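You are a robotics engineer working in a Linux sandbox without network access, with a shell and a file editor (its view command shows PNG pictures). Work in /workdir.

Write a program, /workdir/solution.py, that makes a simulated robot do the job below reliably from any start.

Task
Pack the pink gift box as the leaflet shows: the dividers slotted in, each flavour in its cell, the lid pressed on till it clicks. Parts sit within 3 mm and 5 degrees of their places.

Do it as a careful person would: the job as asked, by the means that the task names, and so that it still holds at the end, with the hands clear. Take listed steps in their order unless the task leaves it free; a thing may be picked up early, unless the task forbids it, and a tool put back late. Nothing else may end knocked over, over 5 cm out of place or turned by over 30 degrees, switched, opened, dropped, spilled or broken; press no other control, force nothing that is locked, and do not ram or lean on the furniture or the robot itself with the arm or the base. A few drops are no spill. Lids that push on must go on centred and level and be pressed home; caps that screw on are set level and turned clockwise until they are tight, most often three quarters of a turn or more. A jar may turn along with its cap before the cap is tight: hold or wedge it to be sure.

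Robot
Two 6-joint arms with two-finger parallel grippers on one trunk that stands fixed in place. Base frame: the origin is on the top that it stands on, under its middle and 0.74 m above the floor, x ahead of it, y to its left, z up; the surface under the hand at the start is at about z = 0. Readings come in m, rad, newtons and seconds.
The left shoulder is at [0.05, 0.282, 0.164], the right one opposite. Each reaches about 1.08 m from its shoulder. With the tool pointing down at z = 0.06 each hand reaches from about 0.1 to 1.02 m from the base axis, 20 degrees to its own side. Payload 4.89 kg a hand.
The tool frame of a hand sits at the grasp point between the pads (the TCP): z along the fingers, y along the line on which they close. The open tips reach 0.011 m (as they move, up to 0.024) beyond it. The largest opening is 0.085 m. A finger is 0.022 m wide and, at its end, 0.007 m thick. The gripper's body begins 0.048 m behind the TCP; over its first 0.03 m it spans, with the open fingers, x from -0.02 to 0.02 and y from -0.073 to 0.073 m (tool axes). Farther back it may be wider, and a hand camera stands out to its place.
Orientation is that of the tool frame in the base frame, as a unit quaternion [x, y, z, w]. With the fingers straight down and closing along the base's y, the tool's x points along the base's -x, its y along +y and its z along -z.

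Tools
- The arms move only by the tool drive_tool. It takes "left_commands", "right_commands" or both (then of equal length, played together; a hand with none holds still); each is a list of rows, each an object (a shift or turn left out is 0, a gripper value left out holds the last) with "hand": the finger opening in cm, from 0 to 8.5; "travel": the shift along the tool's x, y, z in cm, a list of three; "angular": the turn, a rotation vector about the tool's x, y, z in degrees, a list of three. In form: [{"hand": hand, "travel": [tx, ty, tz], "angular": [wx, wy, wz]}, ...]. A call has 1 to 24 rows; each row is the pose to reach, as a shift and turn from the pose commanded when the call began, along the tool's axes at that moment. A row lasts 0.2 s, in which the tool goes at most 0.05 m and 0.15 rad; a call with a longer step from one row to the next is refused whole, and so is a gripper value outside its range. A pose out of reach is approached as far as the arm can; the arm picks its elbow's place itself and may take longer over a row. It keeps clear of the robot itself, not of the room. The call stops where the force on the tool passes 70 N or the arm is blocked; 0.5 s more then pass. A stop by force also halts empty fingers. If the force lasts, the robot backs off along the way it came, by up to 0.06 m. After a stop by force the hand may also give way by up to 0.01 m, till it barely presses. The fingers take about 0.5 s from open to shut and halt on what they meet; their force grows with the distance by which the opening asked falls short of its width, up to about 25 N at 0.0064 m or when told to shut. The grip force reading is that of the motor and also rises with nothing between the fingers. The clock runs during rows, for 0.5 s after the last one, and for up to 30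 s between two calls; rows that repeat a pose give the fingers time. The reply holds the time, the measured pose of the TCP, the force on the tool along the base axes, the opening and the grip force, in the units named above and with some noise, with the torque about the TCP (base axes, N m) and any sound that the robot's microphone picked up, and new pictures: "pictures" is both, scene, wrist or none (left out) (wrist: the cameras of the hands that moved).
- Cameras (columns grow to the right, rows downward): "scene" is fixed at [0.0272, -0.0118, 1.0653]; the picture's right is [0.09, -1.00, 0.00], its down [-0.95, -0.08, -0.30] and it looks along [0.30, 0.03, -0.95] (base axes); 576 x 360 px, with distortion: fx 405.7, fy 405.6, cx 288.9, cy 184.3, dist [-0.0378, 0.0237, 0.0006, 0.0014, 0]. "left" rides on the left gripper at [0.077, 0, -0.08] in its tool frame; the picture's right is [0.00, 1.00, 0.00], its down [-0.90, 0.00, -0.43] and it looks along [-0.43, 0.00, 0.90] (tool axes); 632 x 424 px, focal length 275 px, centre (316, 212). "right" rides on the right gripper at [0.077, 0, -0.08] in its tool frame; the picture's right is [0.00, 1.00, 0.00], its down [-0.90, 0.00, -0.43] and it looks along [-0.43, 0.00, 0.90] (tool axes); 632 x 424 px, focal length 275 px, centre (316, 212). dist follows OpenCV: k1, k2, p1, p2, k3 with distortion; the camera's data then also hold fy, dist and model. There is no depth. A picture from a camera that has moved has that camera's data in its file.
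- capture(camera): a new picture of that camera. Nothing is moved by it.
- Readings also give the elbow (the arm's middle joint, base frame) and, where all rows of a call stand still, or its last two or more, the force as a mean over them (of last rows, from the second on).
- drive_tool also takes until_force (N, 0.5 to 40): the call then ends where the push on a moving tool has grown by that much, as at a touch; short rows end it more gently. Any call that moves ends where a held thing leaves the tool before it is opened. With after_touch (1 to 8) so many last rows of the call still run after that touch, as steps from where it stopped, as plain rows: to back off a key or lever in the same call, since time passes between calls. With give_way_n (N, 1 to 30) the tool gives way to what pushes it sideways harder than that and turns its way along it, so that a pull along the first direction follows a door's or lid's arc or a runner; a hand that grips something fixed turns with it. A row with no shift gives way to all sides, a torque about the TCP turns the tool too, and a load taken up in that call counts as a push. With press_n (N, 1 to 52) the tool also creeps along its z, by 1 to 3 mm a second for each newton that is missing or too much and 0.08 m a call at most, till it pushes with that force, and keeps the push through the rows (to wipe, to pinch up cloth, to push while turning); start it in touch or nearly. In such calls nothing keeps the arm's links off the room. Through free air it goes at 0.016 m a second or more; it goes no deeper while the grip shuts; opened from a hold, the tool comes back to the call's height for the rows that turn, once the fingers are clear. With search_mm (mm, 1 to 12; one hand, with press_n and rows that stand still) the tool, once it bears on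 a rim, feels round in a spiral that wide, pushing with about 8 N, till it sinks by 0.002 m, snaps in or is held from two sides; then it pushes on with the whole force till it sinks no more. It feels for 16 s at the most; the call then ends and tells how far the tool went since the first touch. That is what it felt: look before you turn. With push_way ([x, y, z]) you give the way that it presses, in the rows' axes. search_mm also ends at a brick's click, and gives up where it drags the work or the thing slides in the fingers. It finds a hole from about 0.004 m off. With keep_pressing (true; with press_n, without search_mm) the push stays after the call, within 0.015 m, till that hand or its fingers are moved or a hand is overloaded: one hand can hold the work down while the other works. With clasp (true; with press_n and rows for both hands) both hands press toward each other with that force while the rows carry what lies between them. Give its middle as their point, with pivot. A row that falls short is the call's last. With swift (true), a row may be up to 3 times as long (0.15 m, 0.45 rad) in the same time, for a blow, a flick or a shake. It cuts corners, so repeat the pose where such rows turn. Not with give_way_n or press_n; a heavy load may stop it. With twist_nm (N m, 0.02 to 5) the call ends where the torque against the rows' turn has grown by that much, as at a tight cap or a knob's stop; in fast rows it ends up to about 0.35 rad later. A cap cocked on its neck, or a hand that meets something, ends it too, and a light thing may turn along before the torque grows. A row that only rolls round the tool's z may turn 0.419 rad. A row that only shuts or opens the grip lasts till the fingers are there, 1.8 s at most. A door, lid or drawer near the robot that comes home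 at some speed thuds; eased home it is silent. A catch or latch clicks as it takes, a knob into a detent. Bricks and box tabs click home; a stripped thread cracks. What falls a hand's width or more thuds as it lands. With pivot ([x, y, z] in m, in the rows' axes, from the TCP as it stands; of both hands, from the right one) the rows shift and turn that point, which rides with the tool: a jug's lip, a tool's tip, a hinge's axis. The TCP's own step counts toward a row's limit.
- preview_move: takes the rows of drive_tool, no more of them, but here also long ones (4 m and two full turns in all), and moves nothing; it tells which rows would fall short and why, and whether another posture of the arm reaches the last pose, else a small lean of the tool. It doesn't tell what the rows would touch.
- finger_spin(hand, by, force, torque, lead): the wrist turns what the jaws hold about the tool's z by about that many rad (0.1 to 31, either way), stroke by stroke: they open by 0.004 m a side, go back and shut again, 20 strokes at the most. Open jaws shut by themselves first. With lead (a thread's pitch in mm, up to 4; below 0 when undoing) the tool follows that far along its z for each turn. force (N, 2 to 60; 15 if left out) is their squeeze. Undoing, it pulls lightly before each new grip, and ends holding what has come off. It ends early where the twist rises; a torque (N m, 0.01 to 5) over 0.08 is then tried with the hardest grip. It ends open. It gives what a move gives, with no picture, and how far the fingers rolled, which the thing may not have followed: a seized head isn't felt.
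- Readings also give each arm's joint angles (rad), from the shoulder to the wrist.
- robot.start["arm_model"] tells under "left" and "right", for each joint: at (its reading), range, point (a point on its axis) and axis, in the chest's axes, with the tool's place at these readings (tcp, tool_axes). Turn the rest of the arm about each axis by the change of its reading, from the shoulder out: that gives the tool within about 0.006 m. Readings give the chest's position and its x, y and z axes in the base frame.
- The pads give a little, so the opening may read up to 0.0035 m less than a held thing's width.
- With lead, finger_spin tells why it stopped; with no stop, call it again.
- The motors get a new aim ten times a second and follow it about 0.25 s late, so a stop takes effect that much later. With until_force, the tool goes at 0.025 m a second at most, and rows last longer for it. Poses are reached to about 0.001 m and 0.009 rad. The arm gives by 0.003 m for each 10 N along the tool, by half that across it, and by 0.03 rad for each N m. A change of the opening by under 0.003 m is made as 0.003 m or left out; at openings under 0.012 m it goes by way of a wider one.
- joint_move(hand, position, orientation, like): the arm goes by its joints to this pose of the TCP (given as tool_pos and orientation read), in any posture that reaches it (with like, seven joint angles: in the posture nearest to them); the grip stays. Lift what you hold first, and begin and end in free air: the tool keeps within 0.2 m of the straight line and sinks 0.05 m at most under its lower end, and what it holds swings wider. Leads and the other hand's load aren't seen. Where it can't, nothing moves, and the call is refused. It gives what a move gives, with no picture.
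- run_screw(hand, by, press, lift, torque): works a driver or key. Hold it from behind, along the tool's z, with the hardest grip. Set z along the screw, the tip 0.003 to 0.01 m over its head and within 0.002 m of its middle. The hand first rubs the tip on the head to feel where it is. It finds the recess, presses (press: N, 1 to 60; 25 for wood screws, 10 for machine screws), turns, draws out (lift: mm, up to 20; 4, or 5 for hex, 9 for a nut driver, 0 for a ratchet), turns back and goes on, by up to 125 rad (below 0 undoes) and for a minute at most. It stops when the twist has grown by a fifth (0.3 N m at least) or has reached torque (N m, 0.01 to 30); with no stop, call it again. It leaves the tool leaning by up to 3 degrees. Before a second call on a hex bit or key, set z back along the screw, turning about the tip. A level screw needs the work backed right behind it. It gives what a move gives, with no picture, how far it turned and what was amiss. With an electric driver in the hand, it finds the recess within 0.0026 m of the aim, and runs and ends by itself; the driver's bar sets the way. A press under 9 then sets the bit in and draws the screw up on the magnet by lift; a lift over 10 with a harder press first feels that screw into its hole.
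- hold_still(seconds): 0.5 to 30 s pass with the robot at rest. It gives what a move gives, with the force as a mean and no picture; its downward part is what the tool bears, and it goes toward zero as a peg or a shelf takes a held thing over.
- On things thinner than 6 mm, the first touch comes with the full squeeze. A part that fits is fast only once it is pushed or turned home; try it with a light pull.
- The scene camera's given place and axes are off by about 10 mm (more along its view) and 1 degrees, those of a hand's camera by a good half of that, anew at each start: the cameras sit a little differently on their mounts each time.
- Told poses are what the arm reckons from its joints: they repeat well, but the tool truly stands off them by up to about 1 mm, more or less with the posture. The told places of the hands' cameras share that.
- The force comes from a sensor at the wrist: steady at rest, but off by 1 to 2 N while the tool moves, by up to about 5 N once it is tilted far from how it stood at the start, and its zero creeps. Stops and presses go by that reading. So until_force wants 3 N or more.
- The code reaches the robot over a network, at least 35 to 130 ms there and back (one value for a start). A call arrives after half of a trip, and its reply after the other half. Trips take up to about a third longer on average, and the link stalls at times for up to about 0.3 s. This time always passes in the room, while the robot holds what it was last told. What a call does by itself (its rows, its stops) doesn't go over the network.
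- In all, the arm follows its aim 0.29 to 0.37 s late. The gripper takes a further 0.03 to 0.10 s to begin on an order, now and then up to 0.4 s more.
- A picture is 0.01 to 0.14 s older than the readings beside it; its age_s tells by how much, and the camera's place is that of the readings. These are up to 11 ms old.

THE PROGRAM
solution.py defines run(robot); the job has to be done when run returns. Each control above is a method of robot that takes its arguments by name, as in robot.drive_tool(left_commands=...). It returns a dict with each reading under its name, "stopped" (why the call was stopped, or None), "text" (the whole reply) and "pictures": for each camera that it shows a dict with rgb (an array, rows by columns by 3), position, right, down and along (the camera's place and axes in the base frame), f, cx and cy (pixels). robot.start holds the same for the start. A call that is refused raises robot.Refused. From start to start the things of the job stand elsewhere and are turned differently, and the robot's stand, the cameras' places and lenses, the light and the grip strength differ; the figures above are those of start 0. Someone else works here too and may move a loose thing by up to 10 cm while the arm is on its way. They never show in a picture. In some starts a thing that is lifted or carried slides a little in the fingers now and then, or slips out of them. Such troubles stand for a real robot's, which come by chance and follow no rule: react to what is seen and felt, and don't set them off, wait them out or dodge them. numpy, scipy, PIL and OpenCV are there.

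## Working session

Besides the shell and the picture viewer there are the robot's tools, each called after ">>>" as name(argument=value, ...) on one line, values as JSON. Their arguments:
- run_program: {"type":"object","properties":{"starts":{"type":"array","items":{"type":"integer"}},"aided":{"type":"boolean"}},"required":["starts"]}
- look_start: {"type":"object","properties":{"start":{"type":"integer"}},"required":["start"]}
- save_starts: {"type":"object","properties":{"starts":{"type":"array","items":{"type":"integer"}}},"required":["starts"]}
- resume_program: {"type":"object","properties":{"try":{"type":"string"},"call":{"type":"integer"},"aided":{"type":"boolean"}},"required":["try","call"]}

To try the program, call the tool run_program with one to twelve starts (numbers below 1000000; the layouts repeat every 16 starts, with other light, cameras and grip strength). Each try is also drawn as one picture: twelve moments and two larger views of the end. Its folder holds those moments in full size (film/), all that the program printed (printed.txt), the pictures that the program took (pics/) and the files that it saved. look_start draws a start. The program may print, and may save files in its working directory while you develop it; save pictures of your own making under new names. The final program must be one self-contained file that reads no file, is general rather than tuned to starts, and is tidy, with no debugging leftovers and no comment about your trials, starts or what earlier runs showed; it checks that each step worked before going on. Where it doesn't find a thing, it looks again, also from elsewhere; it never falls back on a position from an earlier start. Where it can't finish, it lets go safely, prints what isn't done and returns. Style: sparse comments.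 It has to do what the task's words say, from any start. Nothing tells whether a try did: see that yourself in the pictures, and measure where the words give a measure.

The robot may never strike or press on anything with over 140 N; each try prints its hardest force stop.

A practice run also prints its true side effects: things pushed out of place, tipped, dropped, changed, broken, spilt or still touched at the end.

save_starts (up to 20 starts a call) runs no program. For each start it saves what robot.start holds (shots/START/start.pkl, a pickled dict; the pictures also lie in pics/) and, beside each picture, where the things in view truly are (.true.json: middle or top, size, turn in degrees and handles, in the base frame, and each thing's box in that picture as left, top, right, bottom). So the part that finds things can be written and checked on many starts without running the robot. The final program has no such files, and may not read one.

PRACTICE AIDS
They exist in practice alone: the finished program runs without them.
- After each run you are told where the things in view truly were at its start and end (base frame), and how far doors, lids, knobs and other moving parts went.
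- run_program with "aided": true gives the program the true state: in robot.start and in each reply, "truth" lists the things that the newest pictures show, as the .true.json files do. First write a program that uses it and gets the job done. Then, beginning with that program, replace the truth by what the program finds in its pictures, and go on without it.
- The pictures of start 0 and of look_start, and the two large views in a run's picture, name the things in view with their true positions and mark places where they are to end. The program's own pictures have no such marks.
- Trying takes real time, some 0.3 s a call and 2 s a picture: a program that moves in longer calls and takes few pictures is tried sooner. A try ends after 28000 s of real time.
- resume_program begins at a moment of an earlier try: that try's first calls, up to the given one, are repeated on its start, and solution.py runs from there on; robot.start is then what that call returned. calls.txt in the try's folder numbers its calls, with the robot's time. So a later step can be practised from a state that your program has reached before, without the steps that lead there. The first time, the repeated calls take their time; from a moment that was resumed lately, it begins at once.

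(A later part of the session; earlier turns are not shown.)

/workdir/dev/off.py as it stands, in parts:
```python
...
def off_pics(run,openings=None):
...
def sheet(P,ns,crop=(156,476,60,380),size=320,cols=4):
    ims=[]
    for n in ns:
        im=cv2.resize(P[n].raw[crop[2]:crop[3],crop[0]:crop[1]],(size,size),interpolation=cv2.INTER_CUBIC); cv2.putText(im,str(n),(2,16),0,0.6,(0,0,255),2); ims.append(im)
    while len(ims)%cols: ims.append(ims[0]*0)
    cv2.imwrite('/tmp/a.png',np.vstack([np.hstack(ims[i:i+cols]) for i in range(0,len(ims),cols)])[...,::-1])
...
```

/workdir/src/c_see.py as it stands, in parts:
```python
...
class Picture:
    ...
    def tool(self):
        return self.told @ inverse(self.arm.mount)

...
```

```bash
cd /workdir && ls runs | tail -20 && cmp solution.py final_v2.py && ls runs/026_start69 runs/026_start69/film && cat runs/026_start69/printed.txt && cat dev/off.py
```

```text
024_start56
024_start57
024_start58
024_start59
025_start60
025_start61
025_start62
025_start63
026_start64
026_start65
026_start66
026_start67
026_start68
026_start69
026_start70
026_start71
026_start72
026_start73
026_start74
026_start75
runs/026_start69:
calls.txt
film
film.png
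pics
printed.txt
solution.py

runs/026_start69/film:
00_0s.png
01_39s.png
02_63s.png
03_109s.png
04_156s.png
05_198s.png
06_279s.png
07_348s.png
08_477s.png
09_660s.png
10_737s.png
11_822s.png
white: it cannot be set in with this grip
chocolate: it slipped out of the fingers
from v import *
import json,io,contextlib
def off_pics(run,openings=None):
    ref=pickle.load(open('/workdir/runs/016_start7/log.pkl','rb')); mounts={l['side']:l['mount'] for l in ref}; del ref
    arms={k:types.SimpleNamespace(mount=mounts[k],lens=np.eye(4),calibrated=False,side=k) for k in mounts}
    class Lazy(dict):
        def __missing__(s,n):
            f=glob.glob(f'/workdir/runs/{run}/pics/{n:03d}_*t.png')[0]; shot=json.load(open(f[:-3]+'json')); shot['rgb']=cv2.imread(f)[...,::-1].copy()
            p=Picture(arms[f[:-4].split('_')[-1]],shot,0.085); p.raw=shot['rgb']; s[n]=p; return p
    P=Lazy(); N=sorted({int(os.path.basename(f).split('_')[0]) for f in glob.glob(f'/workdir/runs/{run}/pics/*t.png')})[1:]
    return arms,P,N
def off_cal(arms,P,N,box):
    for side in arms:
        Q=[P[n] for n in N[:17] if P[n].arm.side==side][:8]
        b=fit(SHAPES['box'],box,Q,ON_TABLE,(20,12,8,4),calibrate=True)[0]; arms[side].calibrated=True
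        b,q=fit(SHAPES['box'],b,Q,ON_TABLE,(4,3,2),calibrate=True); print(side,q,b[:2,3]*1000,arms[side].lens[:3,3]*1000,np.degrees(rotvec(arms[side].lens)))
def sheet(P,ns,crop=(156,476,60,380),size=320,cols=4):
    ims=[]
    for n in ns:
        im=cv2.resize(P[n].raw[crop[2]:crop[3],crop[0]:crop[1]],(size,size),interpolation=cv2.INTER_CUBIC); cv2.putText(im,str(n),(2,16),0,0.6,(0,0,255),2); ims.append(im)
    while len(ims)%cols: ims.append(ims[0]*0)
    cv2.imwrite('/tmp/a.png',np.vstack([np.hstack(ims[i:i+cols]) for i in range(0,len(ims),cols)])[...,::-1])
def timeline(run,N,lo,hi):
    L=[l.split() for l in open(f'/workdir/runs/{run}/calls.txt')]; it=iter(N); out=[]; t0=0; cur=0
    for l in L:
        t=float(l[1])
        if l[3].startswith('cap'):
            cur=next(it,0); s='[%d/%s]'%(cur,l[0])
        elif l[3].startswith('pre'): s=''
        else: s='%.1f'%(t-t0)
        t0=t
        if lo<=cur<=hi and s: out.append(s)
    print(' '.join(out))
```

View /workdir/runs/026_start69/film.png

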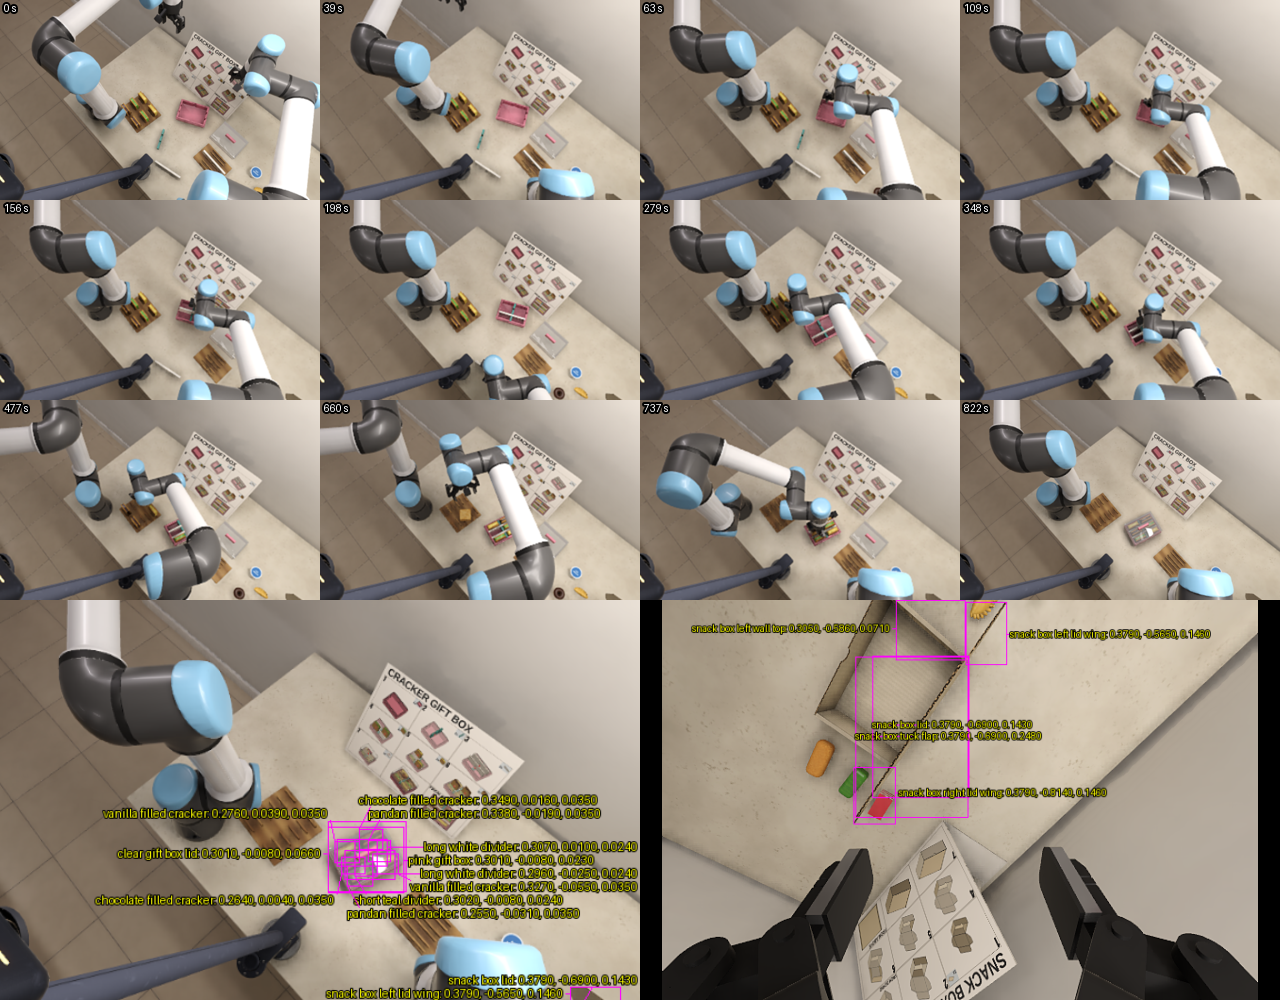

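```bash
cd /workdir && wc -l solution.py && cat src/e_job.py
```

```text
1636 solution.py
# ---------------------------------------------------------------- grips

# How deep the fingers take a part from above, and how far from its middle they may.
TOP_GRIPS = {"teal": (0.023, (0, 0.036)), "white": (0.023, (0.021, 0.04)), "lid": (0.019, (0,)),
             **dict.fromkeys(FLAVOURS, (0.0155, (0,)))}
Grip = collections.namedtuple("Grip", "cost tool width")


def top_grips(kind):
    """Ways to hold a part by its faces, fit for setting it in; the tool is given in the part's frame."""
    depth, offsets = TOP_GRIPS[kind]
    width = SHAPES[kind].size[1]
    for offset, lean in itertools.product(offsets, (0, 0.2, -0.2, 0.4, -0.4)):
        tips = pointing_down((-offset, 0, SHAPES[kind].top - depth + 0.011 * abs(lean)), 0, lean)
        yield Grip(0.03 * abs(lean) + 0.02 * (offset != offsets[0]), tips @ shift(z=-finger_reach(width)), width)


def edge_grips(kind):
    """Ways to hold a part that lies on a face."""
    _, thick, width = BULK[kind]
    offsets = () if kind == "lid" else (0,) if kind in FLAVOURS else (0.039, -0.039, 0.01, -0.01, 0)
    for offset, flip, lean in itertools.product(offsets, (0, np.pi), (0, 0.2, -0.2)):
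        tips = shift(offset, max(0.0022 - thick / 2, -0.007) + 0.011 * abs(lean), width / 2) @ turn(X, -np.pi / 2)
        tool = tips @ pointing_down((0, 0, 0), flip, lean) @ shift(z=-finger_reach(width))
        yield Grip(0.1 + 0.05 * abs(lean) + 0.01 * (abs(offset) < 0.02), tool, width)


def squeeze(kind, width):
    """The opening to ask for; a cracker gets about half the full force."""
    return width - 0.0039 if kind in FLAVOURS else 0.0


def let_go(kind, width):
    return width + (0.0068 if kind in FLAVOURS else 0.013)


def is_from_top(hold):
    return abs(hold[2, 1]) < 0.5


def centred(kind, hold):
    """The hold as the closing fingers leave it: square and midway between them."""
    middle, across = SHAPES[kind].middle, hold[:3, np.abs(hold[1, :3]).argmax()]
    square = Rotation.align_vectors([Y * np.sign(across[1])], [across])[0].as_matrix()
    return pose(apply(hold, middle) * (1, 0, 1), square @ hold[:3, :3]) @ shift(*-middle)


def solids(kind, frame):
    length, width, height = BULK[kind]
    if kind == "box":
        return ([block(frame @ shift(side * 0.0768, 0, 0.023), (0.0053, 0.0615, 0.023)) for side in (-1, 1)]
                + [block(frame @ shift(0, side * 0.056, 0.023), (0.082, 0.0055, 0.023)) for side in (-1, 1)])
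    body = [block(frame @ shift(z=height / 2), (length / 2, width / 2, height / 2))]
    return body + [block(frame @ shift(z=0.051), (0.03, 0.006, 0.012))] * (kind == "lid")


def load_spheres(kind, hold):
    radius = min(BULK[kind][1] / 2, 0.02)
    spans = [np.linspace(radius, size - radius, int(np.ceil(size / 0.022))) for size in BULK[kind]]
    points = apply(hold, np.array(list(itertools.product(*spans))) - np.multiply(BULK[kind], (0.5, 0.5, 0)))
    return np.c_[points, np.full(len(points), radius)]


# ---------------------------------------------------------------- the job

TABLE = block(shift(0.3, 0, -0.5), (2, 2, 0.5))
# Room left for whatever stands on the table: low things in the work area, tall ones to its sides.
CLUTTER = [block(shift(0.3, 0, -0.5), (2, 2, 0.572))] + [block(shift(0.6, side), (0.4, 0.42, 0.3)) for side in (-1, 1)]
WORK_MIDDLE, WORK_RADIUS = np.array([0.3, 0.0]), 0.58
NEAR_PARK, FAR_PARK = 0.9, 2.65
HOVER, CARRY = 0.08, 0.095
ON_TABLE = 0.02, 0.02, 0, 0, 0, 0.1
SIDEWAYS, LENGTHWAYS = ((0, 0.05), (0, -0.05)), ((0.05, 0), (-0.05, 0))
# Small shifts (x, y, yaw) to try when a part stands on the edge of its slot.
FEELERS = np.multiply(sorted(itertools.product((0, 1, -1, 2, -2), (0, 1, -1, 2, -2), (0, 1, -1)),
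                             key=lambda step: np.square(step) @ (1, 1.1, 2.5))[1:21], (0.0012, 0.0007, 0.007))


def camera_at(arm, position, yaw, lean=0.3):
    tool = pointing_down((0, 0, 0), yaw, lean)
    return shift(*(position - apply(tool, arm.mount[:3, 3]))) @ tool


def wall(x):
    return block(shift(x + 1), (1, 2, 2))


def backed(tool, length=HOVER):
    return tool @ shift(z=-length)


class Job:
    def __init__(self, robot):
        self.arms = [Arm(robot, "right"), Arm(robot, "left")]
        self.behind = [block(shift(0.7, 0, 0.14), (0.26, 0.6, 0.14)), wall(0.63)]
        self.box = None
        self.loose = {kind: [] for kind in TOP_GRIPS}
        self.packed = {}
        self.kind = self.held = None
        self.upset, self.missed, self.barred = False, [], []
        self.overview, self.bare = [], None
        self.surveys = self.searches = 0

    # ---- moving

    def other(self, arm):
        return self.arms[arm is self.arms[0]]

    def things(self):
        known = [(kind, frame) for kind, found in self.loose.items() for sure, frame in found if sure > 0.5]
        known += [(kind, self.box @ place) for kind, place in self.packed.values()] + [("box", self.box)]
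        return [solid for kind, frame in known for solid in solids(kind, frame)]

    def try_go(self, arm, goal):
        other = self.other(arm)
        obstacles = MAST + self.behind + CLUTTER + other.as_obstacles()
        if len(other.load):
            obstacles += solids(self.held[0], other.aim @ self.held[1])
        for path in itertools.islice(arm.routes(goal, obstacles), 6):
            if arm.reaches(path[np.linspace(0, len(path) - 1, min(24, len(path))).astype(int)]):
                arrived = arm.follow(path, rest=1)
                if arm.reply["stopped"]:
                    raise Trouble("the hand was stopped on its way")
                return arrived
        return False

    def go(self, arm, goal):
        if not self.try_go(arm, goal):
            raise Trouble("there was no clear way for the arm")

    def work_with(self, arm, heading=NEAR_PARK):
        """Parks the other arm."""
        other, self.arm = self.other(arm), arm
        if not other.is_parked(heading) and not self.try_go(other, other.parked(heading)):
            self.go(arm, arm.parked(NEAR_PARK))
            self.go(other, other.parked(heading))

    def rise(self, arm):
        """Lifts the hand and its load over the things on the table."""
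        spheres = np.vstack([hand_spheres(arm.grip), arm.load])
        lack = CARRY - (apply(arm.aim, spheres[:, :3])[:, 2] - spheres[:, 3]).min()
        if lack > 0.005:
            start = arm.aim
            first = backed(start, min(lack, 0.025))
            arm.move([first], pace=0.25)
            arm.move([shift(z=lack + start[2, 3] - first[2, 3]) @ first], rest=1)

    def room_at(self, arm, tool, opening, obstacles):
        """The empty hand's clearance on its way in to a pose; the fingers may come near the things themselves."""
        if arm.clearance([tool], self.things() + [TABLE], opening, NO_LOAD)[0] < 0:
            return -1.0
        return min(0.025, arm.clearance([tool, backed(tool)], MAST + self.behind + obstacles, opening, NO_LOAD).min())

    # ---- looking

    def views(self, arm, tools):
        pictures = [arm.look() for tool in tools if self.try_go(arm, tool)]
        if not pictures:
            raise Trouble("the camera could not be brought over the table")
        return pictures

    def side_view(self, arm, steps=SIDEWAYS + LENGTHWAYS):
        """A picture from a little to one side, for depth."""
        start = arm.aim
        for step in steps:
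            if self.try_go(arm, start @ shift(*step)):
                return [arm.look()]
        return []

    def views_around(self, point):
        tools = []
        for yaw, side in ((-1.2, -1), (0, 0), (1.2, 1)):
            position = max(point[0] - 0.04, 0.22), point[1] - 0.06 * side, 0.36 if point[0] < 0.35 else 0.44
            tools.append(camera_at(self.arm, position, yaw, 0.0 if self.held else 0.3))
        return self.views(self.arm, tools)

    def survey(self, arm):
        """Pictures of the whole table, from other places each time."""
        spots = [(0.4, 0.3, 0), (0.32, 0.17, -2.2), (0.3, -0.08, -1.57), (0.36, -0.05, 0)]
        jitter = np.random.default_rng(self.surveys).uniform(-1, 1, (len(spots), 3)) * (0.05, 0.08, 0.6) * (self.surveys > 1)
        self.surveys += 1
        return self.views(arm, [camera_at(arm, (x, arm.sign * y, 0.44), arm.sign * yaw) for x, y, yaw in spots + jitter])

    def guess_box(self, arm, survey):
        """The likeliest place of the box for a camera whose mount is not yet known; it sets the arm's lens to suit."""
        shape, guesses = SHAPES["box"], [(0.0, None, np.eye(4))]
        plan = plan_view(survey, evidence_for("pink"), 0.04, WORK_MIDDLE, WORK_RADIUS)
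        starts = [upright((x, y, 0), yaw) for x, y, yaw in bars(plan, WORK_MIDDLE, *shape.size[:2], 5)]
        for start in starts + [self.box] * (self.box is not None):
            arm.lens = np.eye(4)
            box, quality = fit(shape, start, survey, ON_TABLE, (20, 12, 8, 4, 3), calibrate=True)
            if quality > 0.75 and sum(picture.shows(box[:3, 3] + corner) for picture in survey for corner in shape.corners) > 8:
                guesses.append((quality, box, arm.lens))
        _, box, arm.lens = max(guesses, key=lambda guess: guess[0])
        return box

    def calibrate(self, arm):
        """Finds the box and the leaflet, and from several views of the box how the arm's camera really sits."""
        shape = SHAPES["box"]
        arm.lens, arm.calibrated = np.eye(4), False
        survey = self.survey(arm)
        box = self.guess_box(arm, survey)
        if box is None:
            raise Trouble("the box was not found")
        leaflet = find_leaflet(self.overview + survey)
        print("leaflet", leaflet and (leaflet[0][:3, 3], leaflet[1]), find_leaflet.last)  #DBG
        if leaflet:
            foot, width = leaflet
            self.behind = [block(foot @ shift(0, 0.05, 0.155), (max(0.43 - width / 2, 0.22), 0.055, 0.16)),
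                            wall(foot[0, 3] + 0.19)]
        close = []
        turns = [pointing_down((*box[:2, 3], height), yaw_of(box) + quarter * np.pi / 2)
                 for quarter, height in enumerate((0.13, 0.17, 0.13, 0.17))]
        for tool in sorted(turns, key=lambda tool: arm.posture(tool[None])[1][0]):
            aside = unit(np.r_[WORK_MIDDLE - box[:2, 3], 0])
            if any(self.try_go(arm, shift(*(aside + Z) * step) @ tool) for step in (0, 0.03, 0.06)):
                close.append(arm.look())
        box = fit(shape, box, survey + close, ON_TABLE, (16, 8, 4), calibrate=True)[0]
        arm.calibrated = True
        box = fit(shape, box, survey + close, ON_TABLE, (4, 3, 2), calibrate=True)[0]
        qualities = [fit(shape, box, [picture], [1e-6] * 6, (3,))[1] for picture in close]
        print("calibrated", arm.side, arm.lens[:3, 3] * 1000, np.degrees(rotvec(arm.lens)), np.array(qualities))  #DBG
        if len(close) < 2 or min(qualities) < 0.55 or np.mean(qualities) < 0.8:
            arm.calibrated = False
            raise Trouble("the views of the box do not agree")
        self.box = self.facing(box)
        self.overview += survey

    def facing(self, frame):
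        """Keeps the same end of the box in front, for it looks alike both ways round."""
        last = -Y if self.box is None else self.box[:3, 0]
        return frame if frame[:3, 0] @ last > 0 else frame @ turn(Z, np.pi)

    def take_stock(self):
        for arm in self.arms:
            arm.follow([shift(z=max(0, 0.4 - arm.aim[2, 3])) @ arm.aim])
        for attempt, arm in itertools.product(range(5), self.arms[::-1]):
            try:
                if not arm.calibrated:
                    self.work_with(arm, FAR_PARK if attempt % 2 else NEAR_PARK)
                    self.calibrate(arm)
            except Trouble as trouble:
                print(f"{arm.side} camera: {trouble}")
        if not all(arm.calibrated for arm in self.arms):
            raise Trouble("the box was not found")
        self.note(self.overview)
        bare = plan_view(self.overview, lambda picture: picture.colour("white"), 0.0, WORK_MIDDLE, WORK_RADIUS) > 0.4
        self.bare = (ndimage.distance_transform_edt(bare) - ndimage.distance_transform_edt(~bare)).astype(np.float32) * CELL

    def bare_room(self, points):
        """How far the bare table reaches around the points; below zero where it is taken."""
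        return sample(self.bare, (points[:, :2] - WORK_MIDDLE + WORK_RADIUS) / CELL).min()

    def wanted(self, kind):
        return sum(name == kind and step not in self.packed for step, (name, _) in enumerate(STEPS))

    def note(self, pictures, middle=WORK_MIDDLE, radius=WORK_RADIUS):
        """Replaces what is known of the loose parts that the pictures cover within the radius."""
        for kind in filter(self.wanted, self.loose):
            found = find(kind, pictures, middle, radius)
            if kind in DIVIDERS or kind == self.kind != "lid":
                found += find(kind, pictures, middle, radius, lying=True)
            if kind == self.kind:
                found += find_tumbled(kind, pictures, middle, radius)
            unseen = [(sure, frame) for sure, frame in self.loose[kind] if norm(frame[:2, 3] - middle[:2]) > radius
                      or sum(picture.shows(middle_of(kind, frame)) for picture in pictures) < 2]
            self.keep(kind, found + unseen)

    def keep(self, kind, found):
        """Lists the likeliest of these as the loose parts of this kind, with one that is in the box's way first."""
        found = distinct(kind, [(sure, frame) for sure, frame in found if sure > 0.25 and self.may_be_loose(kind, frame)])
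        found = [(sure if rank < self.wanted(kind) else min(sure, 0.5), frame) for rank, (sure, frame) in enumerate(found)]
        self.loose[kind] = sorted(found, key=lambda item: not (item[0] > 0.5 and self.is_over_box(kind, item[1])))
        print("noted", kind, [(round(sure, 2), frame[:3, 3].round(3).tolist(), "lying" * is_lying(frame)) for sure, frame in self.loose[kind]])  #DBG

    def is_over_box(self, kind, frame, margin=0.018):
        return (np.abs(apply(inverse(self.box), middle_of(kind, frame))) < np.divide(BULK["box"], 2) + margin)[:2].all()

    def may_be_loose(self, kind, frame):
        middle = middle_of(kind, frame)
        if frame[0, 3] < -0.04 or any(distance(middle, obstacle) < 0.012 for obstacle in self.behind + MAST):
            return False
        others = [solids(name, other)[0] for name, found in self.loose.items() for sure, other in found if name != kind and sure > 0.7]
        if self.upset and kind == self.kind and any(distance(middle, solid) < 0.002 for solid in others):
            return False
        misses = sum(norm((middle - point)[:2]) < 0.045 for point, _ in self.missed)
        if kind == self.kind and misses > 2 + self.searches and not self.is_over_box(kind, frame):
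            return False
        lifted = middle[2] - SHAPES[kind].middle[2]
        if kind == "lid" and self.is_over_box(kind, frame) and lifted < 0.025:
            return False
        return not any(name == kind and overlap(kind, frame, self.box @ place) and lifted < 0.015
< truncated lines 295-463 >
...m.load = load_spheres(kind, frame)

    def see_held(self, picture):
        """Measures how far the part has slid or turned between the fingers."""
        kind, hold = self.held
        shape = SHAPES[kind].in_hand()
        slack = (0.001, 0.001, 0.004, 0, 0.006, 0.01) if is_from_top(hold) else (0.002, 0.004, 0.001, 0.01, 0.01, 0.03)
        slid = [(0, x) for x in ((0,) if kind in FLAVOURS else (0, 0.007, -0.007))]
        turned = itertools.product(np.array([0, 1, -1, 2, -2, 3, -3, 4, -4]) * 0.16, (0, 0.007, -0.007))
        for moves, least in ((slid, 0.55), (turned, 0.35)):
            starts = [picture.tool @ shift(x, 0, z) @ turn(Y, pivot) @ hold for (pivot, x), z in itertools.product(moves, (0, 0.007))]
            sure, frame = best_match(shape, starts, [picture], slack)
            if kind in DIVIDERS and is_from_top(hold) and sure > 0.35:
                pitched = sagged(shape, frame, picture)
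                sure, frame = (sure, frame) if pitched is frame else match(shape, pitched, [picture], slack)
            change = inverse(picture.tool @ hold) @ frame  #DBG
            print("held", round(sure, 2), change[:3, 3] * 1000, np.degrees(rotvec(change)))  #DBG
            if sure > least:
                return self.hold(kind, inverse(picture.tool) @ frame)
        raise Trouble("it does not sit in the fingers as it should")

    def meetings(self, place):
        """Ways for the other hand to take the held part from above, as (giver's tool, part's frame, grip), the best first."""
        giver, taker = self.arm, self.other(self.arm)
        kind, hold = self.held
        grips = [(same, grip) for same in symmetries(kind) for grip in top_grips(kind)]
        costs = [grip.cost + 0.05 * (not self.ways_in(taker, FAR_PARK, kind, inverse(grip.tool), place)) for _, grip in grips]
        found = []
        for x, y, yaw, quarter in itertools.product((0.28, 0.34, 0.4), (-0.14, 0, 0.14), (-0.6, 0, 0.6), range(4)):
            tool = upright((x, y, 0.17), yaw) @ turn(X, np.pi - giver.sign * 0.8) @ turn(Z, quarter * np.pi / 2)
            frames = [tool @ hold @ same for same, _ in grips]
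            tools = np.array([frame @ grip.tool for frame, (_, grip) in zip(frames, grips)])
            around = MAST + self.behind + CLUTTER
            room = np.minimum(taker.clearance(tools, around, 0.04), taker.clearance(tools @ shift(z=-HOVER), around, 0.04))
            room = np.where(tools[:, 2, 2] < -0.5, np.minimum(room, giver.clearance([tool, backed(tool)], around).min()), -1)
            if room.max() > 0.01:
                between = taker.clearance(tools, giver.as_obstacles(tool), 0.04)
                over_box = 0.02 * (norm(tool[:2, 3] - self.box[:2, 3]) < 0.13)
                found += [(costs[i] + over_box - min(room[i], 0.03) - min(between[i], 0.01), tool, frames[i], grips[i][1])
                          for i in np.flatnonzero((room > 0.01) & (between > 0.001))]
        return [item[1:] for item in sorted(found, key=lambda item: item[0])]

    def hand_over(self, place):
        """Passes a part that was picked up by its edges to the other hand."""
        giver, taker = self.arm, self.other(self.arm)
        kind = self.held[0]
        if kind not in FLAVOURS:
            self.see_held(giver.look())
        for tool, frame, grip in self.meetings(place)[:10]:
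            taker.set_grip(grip.width + 0.02)
            if self.try_go(giver, tool) and self.try_go(taker, backed(frame @ grip.tool)) and taker.reaches([frame @ grip.tool]):
                break
            self.work_with(giver)
        else:
            raise Trouble("the hands found no place to meet")
        frame = giver.tool @ inverse(tool) @ frame
        fingers = [apply(giver.tool, solid) for solid in gripper_corners(giver.opening)]
        starts = [shift(*giver.tool[:3, 2] * slid) @ frame for slid in (0, 0.005, 0.01)]
        pictures = [taker.look()] + self.side_view(taker)
        sure, seen = best_match(SHAPES[kind], starts, pictures, (0.003, 0.004, 0.003, 0.03, 0.02, 0.03), lambda _: fingers)
        print("handover", tool[:3, 3], grip.cost, round(sure, 2), (inverse(frame) @ seen)[:3, 3] * 1000, np.degrees(rotvec(inverse(frame) @ seen)))  #DBG
        if sure < 0.25:
            raise Trouble("the other hand does not see it where it should be")
        self.take(taker, kind, seen, grip)
        giver.load = NO_LOAD
        giver.set_grip(min(giver.opening + 0.016, 0.085))
        giver.move([backed(giver.aim)], pace=0.3)
        taker.move([backed(taker.aim, 0.03)], pace=0.5)
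        self.work_with(taker)

    # ---- setting down

    def free_spots(self, kind):
        """Places on the bare table with room for the part, the roomiest first."""
        obstacles, spots = self.things() + self.behind + MAST, []
        length, width = BULK[kind][:2]
        outline = np.array(list(itertools.product(np.linspace(-length, length, 7) / 2, np.linspace(-width, width, 5) / 2, [0.01])))
        for x, y, yaw in itertools.product(np.arange(0.16, 0.5, 0.02), np.arange(-0.4, 0.41, 0.02), np.arange(4) * np.pi / 4):
            points = apply(upright((x, y, 0), yaw), outline)
            if self.bare_room(points) > 0.005:
                least = min(self.bare_room(points), *(distance(points, obstacle).min() for obstacle in obstacles))
                spots.append((min(least, 0.04) - 0.04 * norm((x, y) - WORK_MIDDLE), upright((x, y, 0), yaw)))
        return [spot for _, spot in ranked(spots)]

    def set_down(self):
        """Puts the held part on a free spot of the table."""
        arm, (kind, hold) = self.arm, self.held
        _, thick, height = BULK[kind]
        rest = np.eye(4) if is_from_top(hold) else shift(0, height / 2, thick / 2) @ turn(X, np.pi / 2)
        parked, taken = self.other(arm).as_obstacles()[:8], []
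        for spot, flip in itertools.product(self.free_spots(kind)[:200], (0, np.pi)):
            frame = spot @ turn(Z, flip) @ rest
            tool = frame @ inverse(hold)
            if any(gap(spot, other)[0] < 0.06 for other in taken) or self.room_at(arm, shift(z=0.003) @ tool, arm.opening + 0.015, parked) < 0.01:
                continue
            if self.try_go(arm, shift(z=CARRY) @ tool):
                if arm.follow([shift(z=0.03) @ tool], pace=0.1, until_force=4):
                    arm.follow([shift(z=-0.004) @ tool], pace=0.025, until_force=3)
                if arm.tool[2, 3] - tool[2, 3] < 0.007 + 0.004 * len(taken):
                    self.loose[kind].insert(0, (1.0, frame))
                    return self.release()
                self.rise(arm)
                taken.append(spot)
        raise Trouble("there was no room to put it down")

    def release(self):
        arm, kind = self.arm, self.held[0]
        self.held, arm.load = None, NO_LOAD
        arm.set_grip(min(let_go(kind, arm.opening), 0.085))
        arm.move([backed(arm.aim, 0.025)], pace=0.25)
        arm.move([shift(z=HOVER - 0.025) @ arm.aim], rest=1)

    def free_hands(self):
        """After a mishap: puts down what is held, or looks where it fell."""
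        fell_at = None
        if self.held and not len(self.arm.load):
            fell_at, self.held = (self.arm.tool @ self.held[1])[:3, 3], None
        for arm in self.arms:
            self.rise(arm)
        self.work_with(self.arm, FAR_PARK if self.other(self.arm).is_parked(FAR_PARK) else NEAR_PARK)
        if self.held:
            self.set_down()
        if fell_at is not None:
            self.look_over(fell_at)

    # ---- setting in

    def hover(self, place):
        """Carries the held part high over its place; returns the place, turned the way that suits the arm."""
        arm, hold = self.arm, self.held[1]

        def effort(way):
            rolls = arm.posture(np.array([arm.aim, self.over(way[1], CARRY)]))[1]
            return 0.001 * abs(rolls[1] - rolls[0]) - way[0]

        for heading in (NEAR_PARK, FAR_PARK)[self.other(arm).is_parked(FAR_PARK):]:
            for _, turned in sorted(self.ways_in(arm, heading, *self.held, place), key=effort):
                self.work_with(arm, heading)
                seated = self.box @ turned @ inverse(hold)
                if self.try_go(arm, self.over(turned, CARRY)) and arm.reaches([shift(z=-0.004) @ seated]):
                    return turned
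                self.barred.append((arm, heading, seated))
        raise Trouble("it cannot be set in with this grip")

    def over(self, place, height):
        return self.box @ shift(z=height - place[2, 3]) @ place @ inverse(self.held[1])

    def bring(self, place):
        """Brings the held part to just over its place, as two looks confirm; returns the part's seat."""
        arm = self.arm
        low, least = (0.078, 0.6) if self.held[0] == "lid" else (RIM + 0.014, 0.75)
        for _ in range(5):
            turned = self.hover(place)
            for height in (CARRY, low):
                aimed = self.over(turned, height)
                if height < CARRY and not arm.follow([self.over(turned, 0.085), aimed], pace=0.1, rest=2, until_force=4):
                    raise Trouble("something is in the way")
                picture = arm.look()
                self.see_held(picture)
                if not self.see_box([picture], least):
                    self.rise(arm)
                    self.seek_box()
                    least = 0.5
                    break
                if norm((aimed - self.over(turned, height))[:2, 3]) > 0.004 or gap(aimed, self.over(turned, height))[1] > 0.06:
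                    self.rise(arm)
                    break
            else:
                return self.box @ turned
        raise Trouble("the box or the part keeps moving")

    def feel_in(self, seat):
        """Lowers the part, feeling for the slot where it catches; True once it is far enough in to settle by itself."""
        arm, (kind, hold) = self.arm, self.held
        free, taps, lowest = arm.force[2], 6 if kind in FLAVOURS else 28, np.inf
        goal, feelers = seat, []
        height = min((arm.tool @ hold)[2, 3], RIM + 0.014) - seat[2, 3]
        while height > -0.006:
            height -= 0.006
            arm.aim = blend(arm.aim, arm.tool, 0.6)
            arrived = arm.follow([shift(z=height) @ goal @ inverse(hold)], pace=0.025, rest=2, until_force=3)
            left = (arm.tool @ hold)[2, 3] - seat[2, 3]
            off = inverse(seat) @ arm.tool @ hold  #DBG
            if arrived and arm.force[2] - free < 2:
                continue
            print("   in %.1f" % (1000 * height), off[:3, 3] * 1000, np.degrees(rotvec(off)), arm.force, arrived)  #DBG
            if left < 0.008:
                break
            guided = kind in DIVIDERS and left < 0.027
            if left < lowest - 0.002:
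                lowest, feelers = left, [goal @ upright((x, y, 0), yaw) for x, y, yaw in FEELERS[:2 if guided else 20]]
            if not taps or not feelers:
                return guided
            goal, height, taps = feelers.pop(0), max(left, lowest) + 0.001, taps - 1
            arm.move([shift(z=height - left) @ arm.aim, shift(z=height) @ goal @ inverse(hold)], pace=0.025, rest=1)
        return True

    def press_home(self):
        """Presses the lid down in small steps till it clicks, and a little more."""
        arm, free, enough = self.arm, self.arm.force[2], 58
        arm.heard = ""
        for _ in range(30):
            arm.follow([shift(z=-0.0015) @ arm.aim], rest=2)
            print("   lid", arm.tool[:3, 3] * 1000, arm.force, arm.heard)  #DBG
            clicked, push = "snap" in arm.heard or "click" in arm.heard, arm.force[2] - free
            if clicked:
                enough = min(enough, push + 6)
            if push > enough:
                break
        arm.move([shift(z=0.0005) @ arm.tool], pace=0.1, rest=2)
        return clicked

    def set_in(self, place):
        for _ in range(3):
            if self.feel_in(self.bring(place)) and (self.held[0] != "lid" or self.press_home()):
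                return self.release()
            self.rise(self.arm)
            self.seek_box()
        raise Trouble("it does not go in")

    def check_seat(self, kind, place):
        """Looks whether the part is in its place; one that sits amiss is listed as loose."""
        pictures = [self.arm.look()]
        for steps in (SIDEWAYS + LENGTHWAYS, LENGTHWAYS + SIDEWAYS):
            pictures += self.side_view(self.arm, steps)
            self.see_box(pictures)
            seat = self.box @ place
            sure, frame = match_seated(kind, seat, pictures)
            off, within = middle_of(kind, frame) - middle_of(kind, seat), 0.01 if kind == "lid" else 0.003
            print("seated", kind, round(sure, 2), (middle_of(kind, inverse(seat) @ frame) - SHAPES[kind].middle) * 1000, np.degrees(rotvec(inverse(seat) @ frame)))  #DBG
            if sure > 0.45 and norm(off) < within and off[2] < 0.003 and gap(seat, frame)[1] < 0.08:
                return
        if sure > 0.45:
            self.loose[kind].insert(0, (1.0, frame))
        else:
            self.look_over(self.box[:3, 3])
        raise Trouble("it does not sit in its place")

    def pack(self, step):
        self.kind, place = kind, place = STEPS[step]
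        self.searches, self.missed = 0, []
        for attempt in range(12):
            try:
                self.upset = attempt > 0
                if self.upset:
                    self.free_hands()
                self.fetch(kind, place)
                if not is_from_top(self.held[1]):
                    self.hand_over(place)
                self.set_in(place)
                self.check_seat(kind, place)
                self.packed[step] = kind, place
                return
            except Trouble as trouble:
                print(f"{kind}: {trouble}")
        raise Trouble(f"the {kind} part could not be packed")

    def pack_all(self):
        for step in range(len(STEPS)):
            print("==", STEPS[step][0])  #DBG
            self.pack(step)

    def stand_back(self):
        """Puts down what is still held and parks both arms."""
        try:
            if self.held:
                self.free_hands()
        except Trouble:
            if self.held and len(self.arm.load):
                self.arm.follow([shift(z=-self.arm.aim[2, 3]) @ self.arm.aim], pace=0.05, until_force=4)
                self.release()
        for arm in self.arms:
            self.rise(arm)
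        self.work_with(self.arm)
        self.go(self.arm, self.arm.parked(NEAR_PARK))


def run(robot):
    job = Job(robot)
    try:
        job.take_stock()
        job.pack_all()
    except Trouble as trouble:
        left = [kind for step, (kind, _) in enumerate(STEPS) if step not in job.packed]
        print(f"Stopped, as {trouble}. Not packed: {', '.join(left)}.")
    try:
        job.stand_back()
    except Trouble as trouble:
        print(f"The arms are not parked: {trouble}.")
```

```bash
cd /workdir/dev && cat > /tmp/k69.py <<'E'
import sys; sys.path.insert(0,'/workdir/dev')
from off import *
run='026_start69'
arms,P,N=off_pics(run)
L=[l.split() for l in open(f'/workdir/runs/{run}/calls.txt')]
it=iter(N)
for l in L:
    if l[3].startswith('cap'):
        n=next(it,0)
        if 140<float(l[1])<330: print(n,l[0],l[1],P[n].arm.side,P[n].tool[:3,3].round(3))
print(N[-12:])
E
python3 /tmp/k69.py; grep -n "" /workdir/runs/026_start69/calls.txt | awk '{ if ($2>150 && $2<300) print }' | cut -c1-140 | head -120
```

```text
120 100 140.7 right [ 0.24 -0.25  0.13]
130 109 153.3 right [ 0.4  -0.01  0.14]
133 111 156.2 right [ 0.4  -0.01  0.1 ]
149 125 182.9 right [ 0.4  -0.01  0.12]
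152 128 184.4 right [ 0.36 -0.03  0.12]
158 133 189.1 right [ 0.1  -0.12  0.12]
161 136 190.6 right [ 0.05 -0.13  0.12]
171 145 203.3 right [0.44 0.01 0.14]
221 190 271.8 right [0.3  0.11 0.12]
224 193 273.4 right [0.27 0.14 0.12]
229 197 280.1 right [0.31 0.11 0.12]
232 200 281.6 right [0.28 0.15 0.12]
242 209 299.0 right [0.44 0.01 0.14]
246 213 305.7 right [0.4  0.01 0.36]
249 216 308.6 right [0.45 0.02 0.36]
253 219 311.4 right [0.4  0.03 0.36]
257 223 316.4 right [0.33 0.01 0.14]
259 225 319.8 right [0.33 0.   0.1 ]
[532, 535, 547, 549, 564, 567, 573, 576, 586, 588, 606, 610]
105:105 150.6 s drive_tool
106:106 150.6 s preview_move
107:107 153.0 s drive_tool
108:108 153.3 s preview_move
109:109 153.3 s capture
110:110 156.2 s drive_tool
111:111 156.2 s capture
112:112 159.1 s drive_tool
113:113 161.4 s drive_tool
114:114 163.7 s drive_tool
115:115 166.0 s drive_tool
116:116 168.4 s drive_tool
117:117 170.7 s drive_tool
118:118 173.0 s drive_tool
119:119 175.3 s drive_tool
120:120 177.7 s drive_tool
121:121 178.9 s drive_tool
122:122 180.2 s drive_tool
123:123 181.6 s drive_tool
124:124 182.9 s drive_tool
125:125 182.9 s capture
126:126 183.0 s preview_move
127:127 184.4 s drive_tool
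128:128 184.4 s capture
129:129 186.8 s drive_tool
130:130 186.8 s preview_move
131:131 189.0 s drive_tool
132:132 189.0 s preview_move
133:133 189.1 s capture
134:134 189.2 s preview_move
135:135 190.6 s drive_tool
136:136 190.6 s capture
137:137 192.3 s drive_tool
138:138 196.6 s drive_tool
139:139 197.9 s drive_tool
140:140 199.2 s drive_tool
141:141 200.6 s drive_tool
142:142 200.7 s preview_move
143:143 203.2 s drive_tool
144:144 203.2 s preview_move
145:145 203.3 s capture
146:146 203.9 s preview_move
147:147 205.6 s drive_tool
148:148 206.7 s drive_tool
149:149 206.7 s preview_move
150:150 210.1 s drive_tool
151:151 211.8 s drive_tool
152:152 212.9 s drive_tool
153:153 214.0 s drive_tool
154:154 214.1 s preview_move
155:155 216.2 s drive_tool
156:156 219.9 s drive_tool
157:157 221.2 s drive_tool
158:158 222.3 s drive_tool
159:159 222.4 s preview_move
160:160 223.7 s drive_tool
161:161 227.5 s drive_tool
162:162 228.8 s drive_tool
163:163 230.0 s drive_tool
164:164 230.1 s preview_move
165:165 233.4 s drive_tool
166:166 235.4 s drive_tool
167:167 236.5 s drive_tool
168:168 237.7 s drive_tool
169:169 237.7 s preview_move
170:170 239.8 s drive_tool
171:171 243.8 s drive_tool
172:172 245.1 s drive_tool
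173:173 246.2 s drive_tool
174:174 246.3 s preview_move
175:175 249.0 s drive_tool
176:176 252.9 s drive_tool
177:177 254.3 s drive_tool
178:178 255.4 s drive_tool
179:179 255.5 s preview_move
180:180 256.8 s drive_tool
181:181 260.6 s drive_tool
182:182 264.1 s drive_tool
183:183 265.9 s drive_tool
184:184 267.2 s drive_tool
185:185 268.6 s drive_tool
186:186 270.5 s drive_tool
187:187 270.6 s preview_move
188:188 271.7 s drive_tool
189:189 271.8 s preview_move
190:190 271.8 s capture
191:191 272.0 s preview_move
192:192 273.3 s drive_tool
193:193 273.4 s capture
194:194 278.6 s preview_move
195:195 280.0 s drive_tool
196:196 280.1 s preview_move
197:197 280.1 s capture
198:198 280.3 s preview_move
199:199 281.6 s drive_tool
200:200 281.6 s capture
201:201 287.6 s drive_tool
202:202 291.9 s drive_tool
203:203 293.2 s drive_tool
204:204 294.6 s drive_tool
205:205 295.9 s drive_tool
206:206 296.0 s preview_move
207:207 298.9 s drive_tool
208:208 299.0 s preview_move
209:209 299.0 s capture
210:210 299.2 s preview_move
```

```bash
cd /workdir/dev && cat > /tmp/k69.py <<'E'
import sys; sys.path.insert(0,'/workdir/dev')
from off import *
run='026_start69'
arms,P,N=off_pics(run)
sheet(P,[152,158,161,171,221,224,229,232,242,246,257,259],crop=(0,632,0,424),size=420,cols=4)
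E
python3 /tmp/k69.py; sed -n 290,470p /workdir/src/e_job.py
```

```text
        lifted = middle[2] - SHAPES[kind].middle[2]
        if kind == "lid" and self.is_over_box(kind, frame) and lifted < 0.025:
            return False
        return not any(name == kind and overlap(kind, frame, self.box @ place) and lifted < 0.015
                       for name, place in self.packed.values())

    def covers(self, picture, box):
        """The corners of what hides the box."""
        parts = [(kind, box @ place) for kind, place in self.packed.values() if kind in FLAVOURS]
        if self.held:
            parts.append((self.held[0], picture.tool @ self.held[1]))
        return [apply(frame, SHAPES[kind].corners) for kind, frame in parts]

    def box_shape(self):
        return SHAPES["box under lid" if self.kind == "lid" else "box"]

    def match_box(self, box, pictures):
        """How sure it is that the box is near this frame, and the fitted frame; a far shift has to fit clearly better."""
        near, far = (fit(self.box_shape(), box, pictures, (0.01, 0.01, 0, 0, 0, 0.1), reaches,
                         lambda picture: self.covers(picture, box)) for reaches in ((3, 3, 2), (8, 5, 3, 2)))
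        frame, quality = near if gap(near[0], far[0])[0] > 0.002 and near[1] > far[1] - 0.08 else far
        return quality, frame

    def see_box(self, pictures, least=0.5):
        """Updates the box's place; False if it is not where it was."""
        sure, box = self.match_box(self.box, pictures)
        print("box", round(sure, 2), (box - self.box)[:2, 3] * 1000, np.degrees(yaw_of(inverse(self.box) @ box)).round(2))  #DBG
        if sure > least:
            self.box = box
        return sure > least

    def seek_box(self):
        for attempt in range(4):
            pictures = self.survey(self.arm) if attempt else self.views_around(self.box[:3, 3])
            plan = plan_view(pictures, evidence_for(self.box_shape().stuff[0]), 0.04, WORK_MIDDLE, WORK_RADIUS)
            starts = [upright((x, y, 0), yaw) for x, y, yaw in bars(plan, WORK_MIDDLE, *BULK["box"][:2], 5, rim_score)]
            found = [self.match_box(self.facing(start), pictures) for start in starts if self.may_be_loose("box", start)]
            sure, box = max(found, key=lambda item: item[0], default=(0, None))
            print("sought box", sure, box is not None and box[:2, 3])  #DBG
            if sure > 0.6:
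                self.box = box
                return
        raise Trouble("the box was not found")

    def look_over(self, point):
        """Looks round a point, and brings the box and the loose parts there up to date."""
        self.arm.set_grip(0.085)
        pictures = self.views_around(point)
        if norm(point[:2] - self.box[:2, 3]) < 0.1 and not self.see_box(pictures):
            self.seek_box()
        self.note(pictures, point[:2], 0.2)

    # ---- picking

    def is_barred(self, arm, heading, tool):
        """Whether the robot has turned down a pose like this one."""
        return any(which is arm and heading <= parked and np.all(np.less(gap(tool, other), (0.012, 0.1)))
                   for which, parked, other in self.barred)

    def ways_in(self, arm, heading, kind, hold, place):
        """The turns of the place that the arm can set the part into, as (clearance, place)."""
        parked = self.other(arm).as_obstacles(self.other(arm).parked(heading))[:8]
        opening, ways = let_go(kind, SHAPES[kind].size[1]), []
        for turned in (place, place @ turn(Z, np.pi)):
            tool = self.box @ turned @ inverse(hold)
            if not self.is_barred(arm, heading, tool):
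                ways.append((self.room_at(arm, tool, opening, parked), turned))
        return [way for way in ways if way[0] > 0]

    def plans(self, kind, frame, place):
        """Ways to pick the part, as (arm, the other's heading, the part's frame, grip, opening), the best first."""
        plans = []
        for arm, heading in itertools.product(self.arms, (NEAR_PARK, FAR_PARK)):
            other = self.other(arm)
            parked = other.as_obstacles(other.parked(heading))[:8]
            change = 0.004 * (arm is not self.arm) + 0.002 * (not other.is_parked(heading))
            for same, grip in itertools.product(symmetries(kind), [*top_grips(kind), *edge_grips(kind)]):
                tool, hold = frame @ same @ grip.tool, inverse(grip.tool)
                if tool[2, 2] > -0.65:
                    continue
                ways = self.ways_in(arm, heading, kind, hold, place) if is_from_top(hold) else [(0.025, place)]
                at_box = max((room for room, _ in ways), default=-0.05)
                lifted = arm.clearance([shift(z=CARRY) @ tool], MAST + parked, grip.width, load_spheres(kind, hold))[0]
                for spare in (0.022, 0.008):
                    opening = grip.width + spare
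                    room = min(self.room_at(arm, tool, opening, parked), lifted)
                    risk = 0.05 * sum(norm(tool[:3, 3] - point) < 0.015 and opening > wide - 0.001 for point, wide in self.missed)
                    tips = apply(tool, corners((-0.011, -opening / 2 - 0.007, 0.022), (0.011, opening / 2 + 0.007, 0.022)))
                    if tips[:, 2].min() < 0.026 and not is_from_top(hold):
                        risk += 5 * np.clip(0.005 - self.bare_room(tips), 0, 0.02)
                    if room > 0:
                        cost = grip.cost + change + risk + 0.03 * tool[2, 2] - min(room, at_box) - 0.5 * spare
                        plans.append((cost, arm, heading, frame @ same, grip, opening))
        return [plan[1:] for plan in sorted(plans, key=lambda plan: plan[0])]

    def approach(self, kind, frame, place):
        """Brings a hand over the part; returns the part's frame as that hand takes it, and the grip."""
        plans = (plan for plan in self.plans(kind, frame, place) if not self.is_barred(*plan[:2], plan[2] @ plan[3].tool))
        for arm, heading, frame, grip, opening in itertools.islice(plans, 24):
            self.work_with(arm, heading)
            arm.set_grip(opening)
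            if self.try_go(arm, backed(frame @ grip.tool)) and arm.reaches([frame @ grip.tool, shift(z=0.05) @ backed(frame @ grip.tool, 0.025)]):
                print("plan", kind, arm.side, heading, round(grip.cost, 3), round(opening, 4), frame[:3, 3] * 1000)  #DBG
                return frame, grip
            self.barred.append((arm, heading, frame @ grip.tool))
        print("no plan", kind, frame[:3, 3])  #DBG
        return None, None

    def search(self):
        if self.searches == 6:
            raise Trouble("it was not found within reach")
        self.work_with(self.other(self.arm) if self.searches % 2 else self.arm)
        self.arm.set_grip(0.085)
        self.note(self.survey(self.arm))
        self.searches += 1

    def look_closely(self, kind, frame):
        """Matches the part under the hand; returns how sure that is, and its frame."""
        pictures, along = [self.arm.look()], (0, 0.007, -0.007, 0.014, -0.014)
        askew = is_askew(frame) or bool(self.missed)
        seen, fitted = match_loose(kind, frame, pictures, along, askew)
        if seen > 0.3 or self.upset:
            pictures += self.side_view(self.arm)
            seen, fitted = match_loose(kind, fitted, pictures, along[:3], askew)
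        if self.upset or 0.3 < seen < 0.6:
            rivals = find_tumbled(kind, pictures, middle_of(kind, frame), 0.12)
            seen, fitted = ranked([(seen, fitted)] + [rival for rival in rivals if overlap(kind, frame, rival[1])])[0]
        if kind in FLAVOURS and is_lying(fitted) and len(pictures) == 2:
            seen, fitted = ranked(match_face(match_face(start, pictures)[1], pictures) for start in (frame, fitted) if is_lying(start))[0]
        if self.is_over_box(kind, fitted, -0.01):
            fitted = resting(SHAPES[kind], fitted, FLOOR)
        return seen, min((fitted @ same for same in symmetries(kind)), key=lambda turned: gap(frame, turned)[1])

    def fetch(self, kind, place):
        for _ in range(14):
            while not self.loose[kind]:
                self.search()
            sure, known = self.loose[kind].pop(0)
            frame, grip = self.approach(kind, known, place)
            if grip is None:
                continue
            seen, fitted = self.look_closely(kind, frame)
            print("close", round(seen, 2), (inverse(frame) @ fitted)[:3, 3] * 1000, np.degrees(rotvec(inverse(frame) @ fitted)), fitted[:3, 3] * 1000)  #DBG
            if seen < 0.4 or not self.may_be_loose(kind, fitted):
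                if sure > 0.5:
                    self.look_over(frame[:3, 3])
                continue
            self.loose[kind].insert(0, (1.0, fitted))
            if np.all(np.less(gap(frame, fitted), (0.007, 0.15))):
                self.take(self.arm, kind, fitted, grip)
                self.loose[kind].pop(0)
                return self.rise(self.arm)
        raise Trouble("it could not be picked up")

    def take(self, arm, kind, frame, grip):
        tool, opening = frame @ grip.tool, arm.grip
        arm.move([backed(tool, 0.06), backed(tool, 0.035)], rest=2)
        free, arm.aim = arm.force, blend(arm.aim, arm.tool, 0.6)
        if arm.follow([tool], pace=0.05, rest=2, until_force=5) and norm(arm.force - free) < 3:
            arm.set_grip(squeeze(kind, grip.width))
            print("gripped", arm.opening, arm.reply[arm.side + "_finger_force"], arm.force)  #DBG
            if abs(arm.opening - grip.width) < 0.003 and arm.reply[arm.side + "_finger_force"] > 4:
                self.arm = arm
                return self.hold(kind, centred(kind, inverse(arm.tool) @ frame))
            arm.set_grip(opening)
        print("missed", arm.force - free, (inverse(tool) @ arm.tool)[:3, 3] * 1000)  #DBG
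        self.missed.append((tool[:3, 3], opening))
        arm.move([backed(arm.aim, 0.04)], pace=0.25)
        raise Trouble("the fingers did not get it")

    def hold(self, kind, frame):
        self.held = kind, frame
        self.arm.load = load_spheres(kind, frame)

    def see_held(self, picture):
        """Measures how far the part has slid or turned between the fingers."""
        kind, hold = self.held
        shape = SHAPES[kind].in_hand()
        slack = (0.001, 0.001, 0.004, 0, 0.006, 0.01) if is_from_top(hold) else (0.002, 0.004, 0.001, 0.01, 0.01, 0.03)
        slid = [(0, x) for x in ((0,) if kind in FLAVOURS else (0, 0.007, -0.007))]
        turned = itertools.product(np.array([0, 1, -1, 2, -2, 3, -3, 4, -4]) * 0.16, (0, 0.007, -0.007))
```

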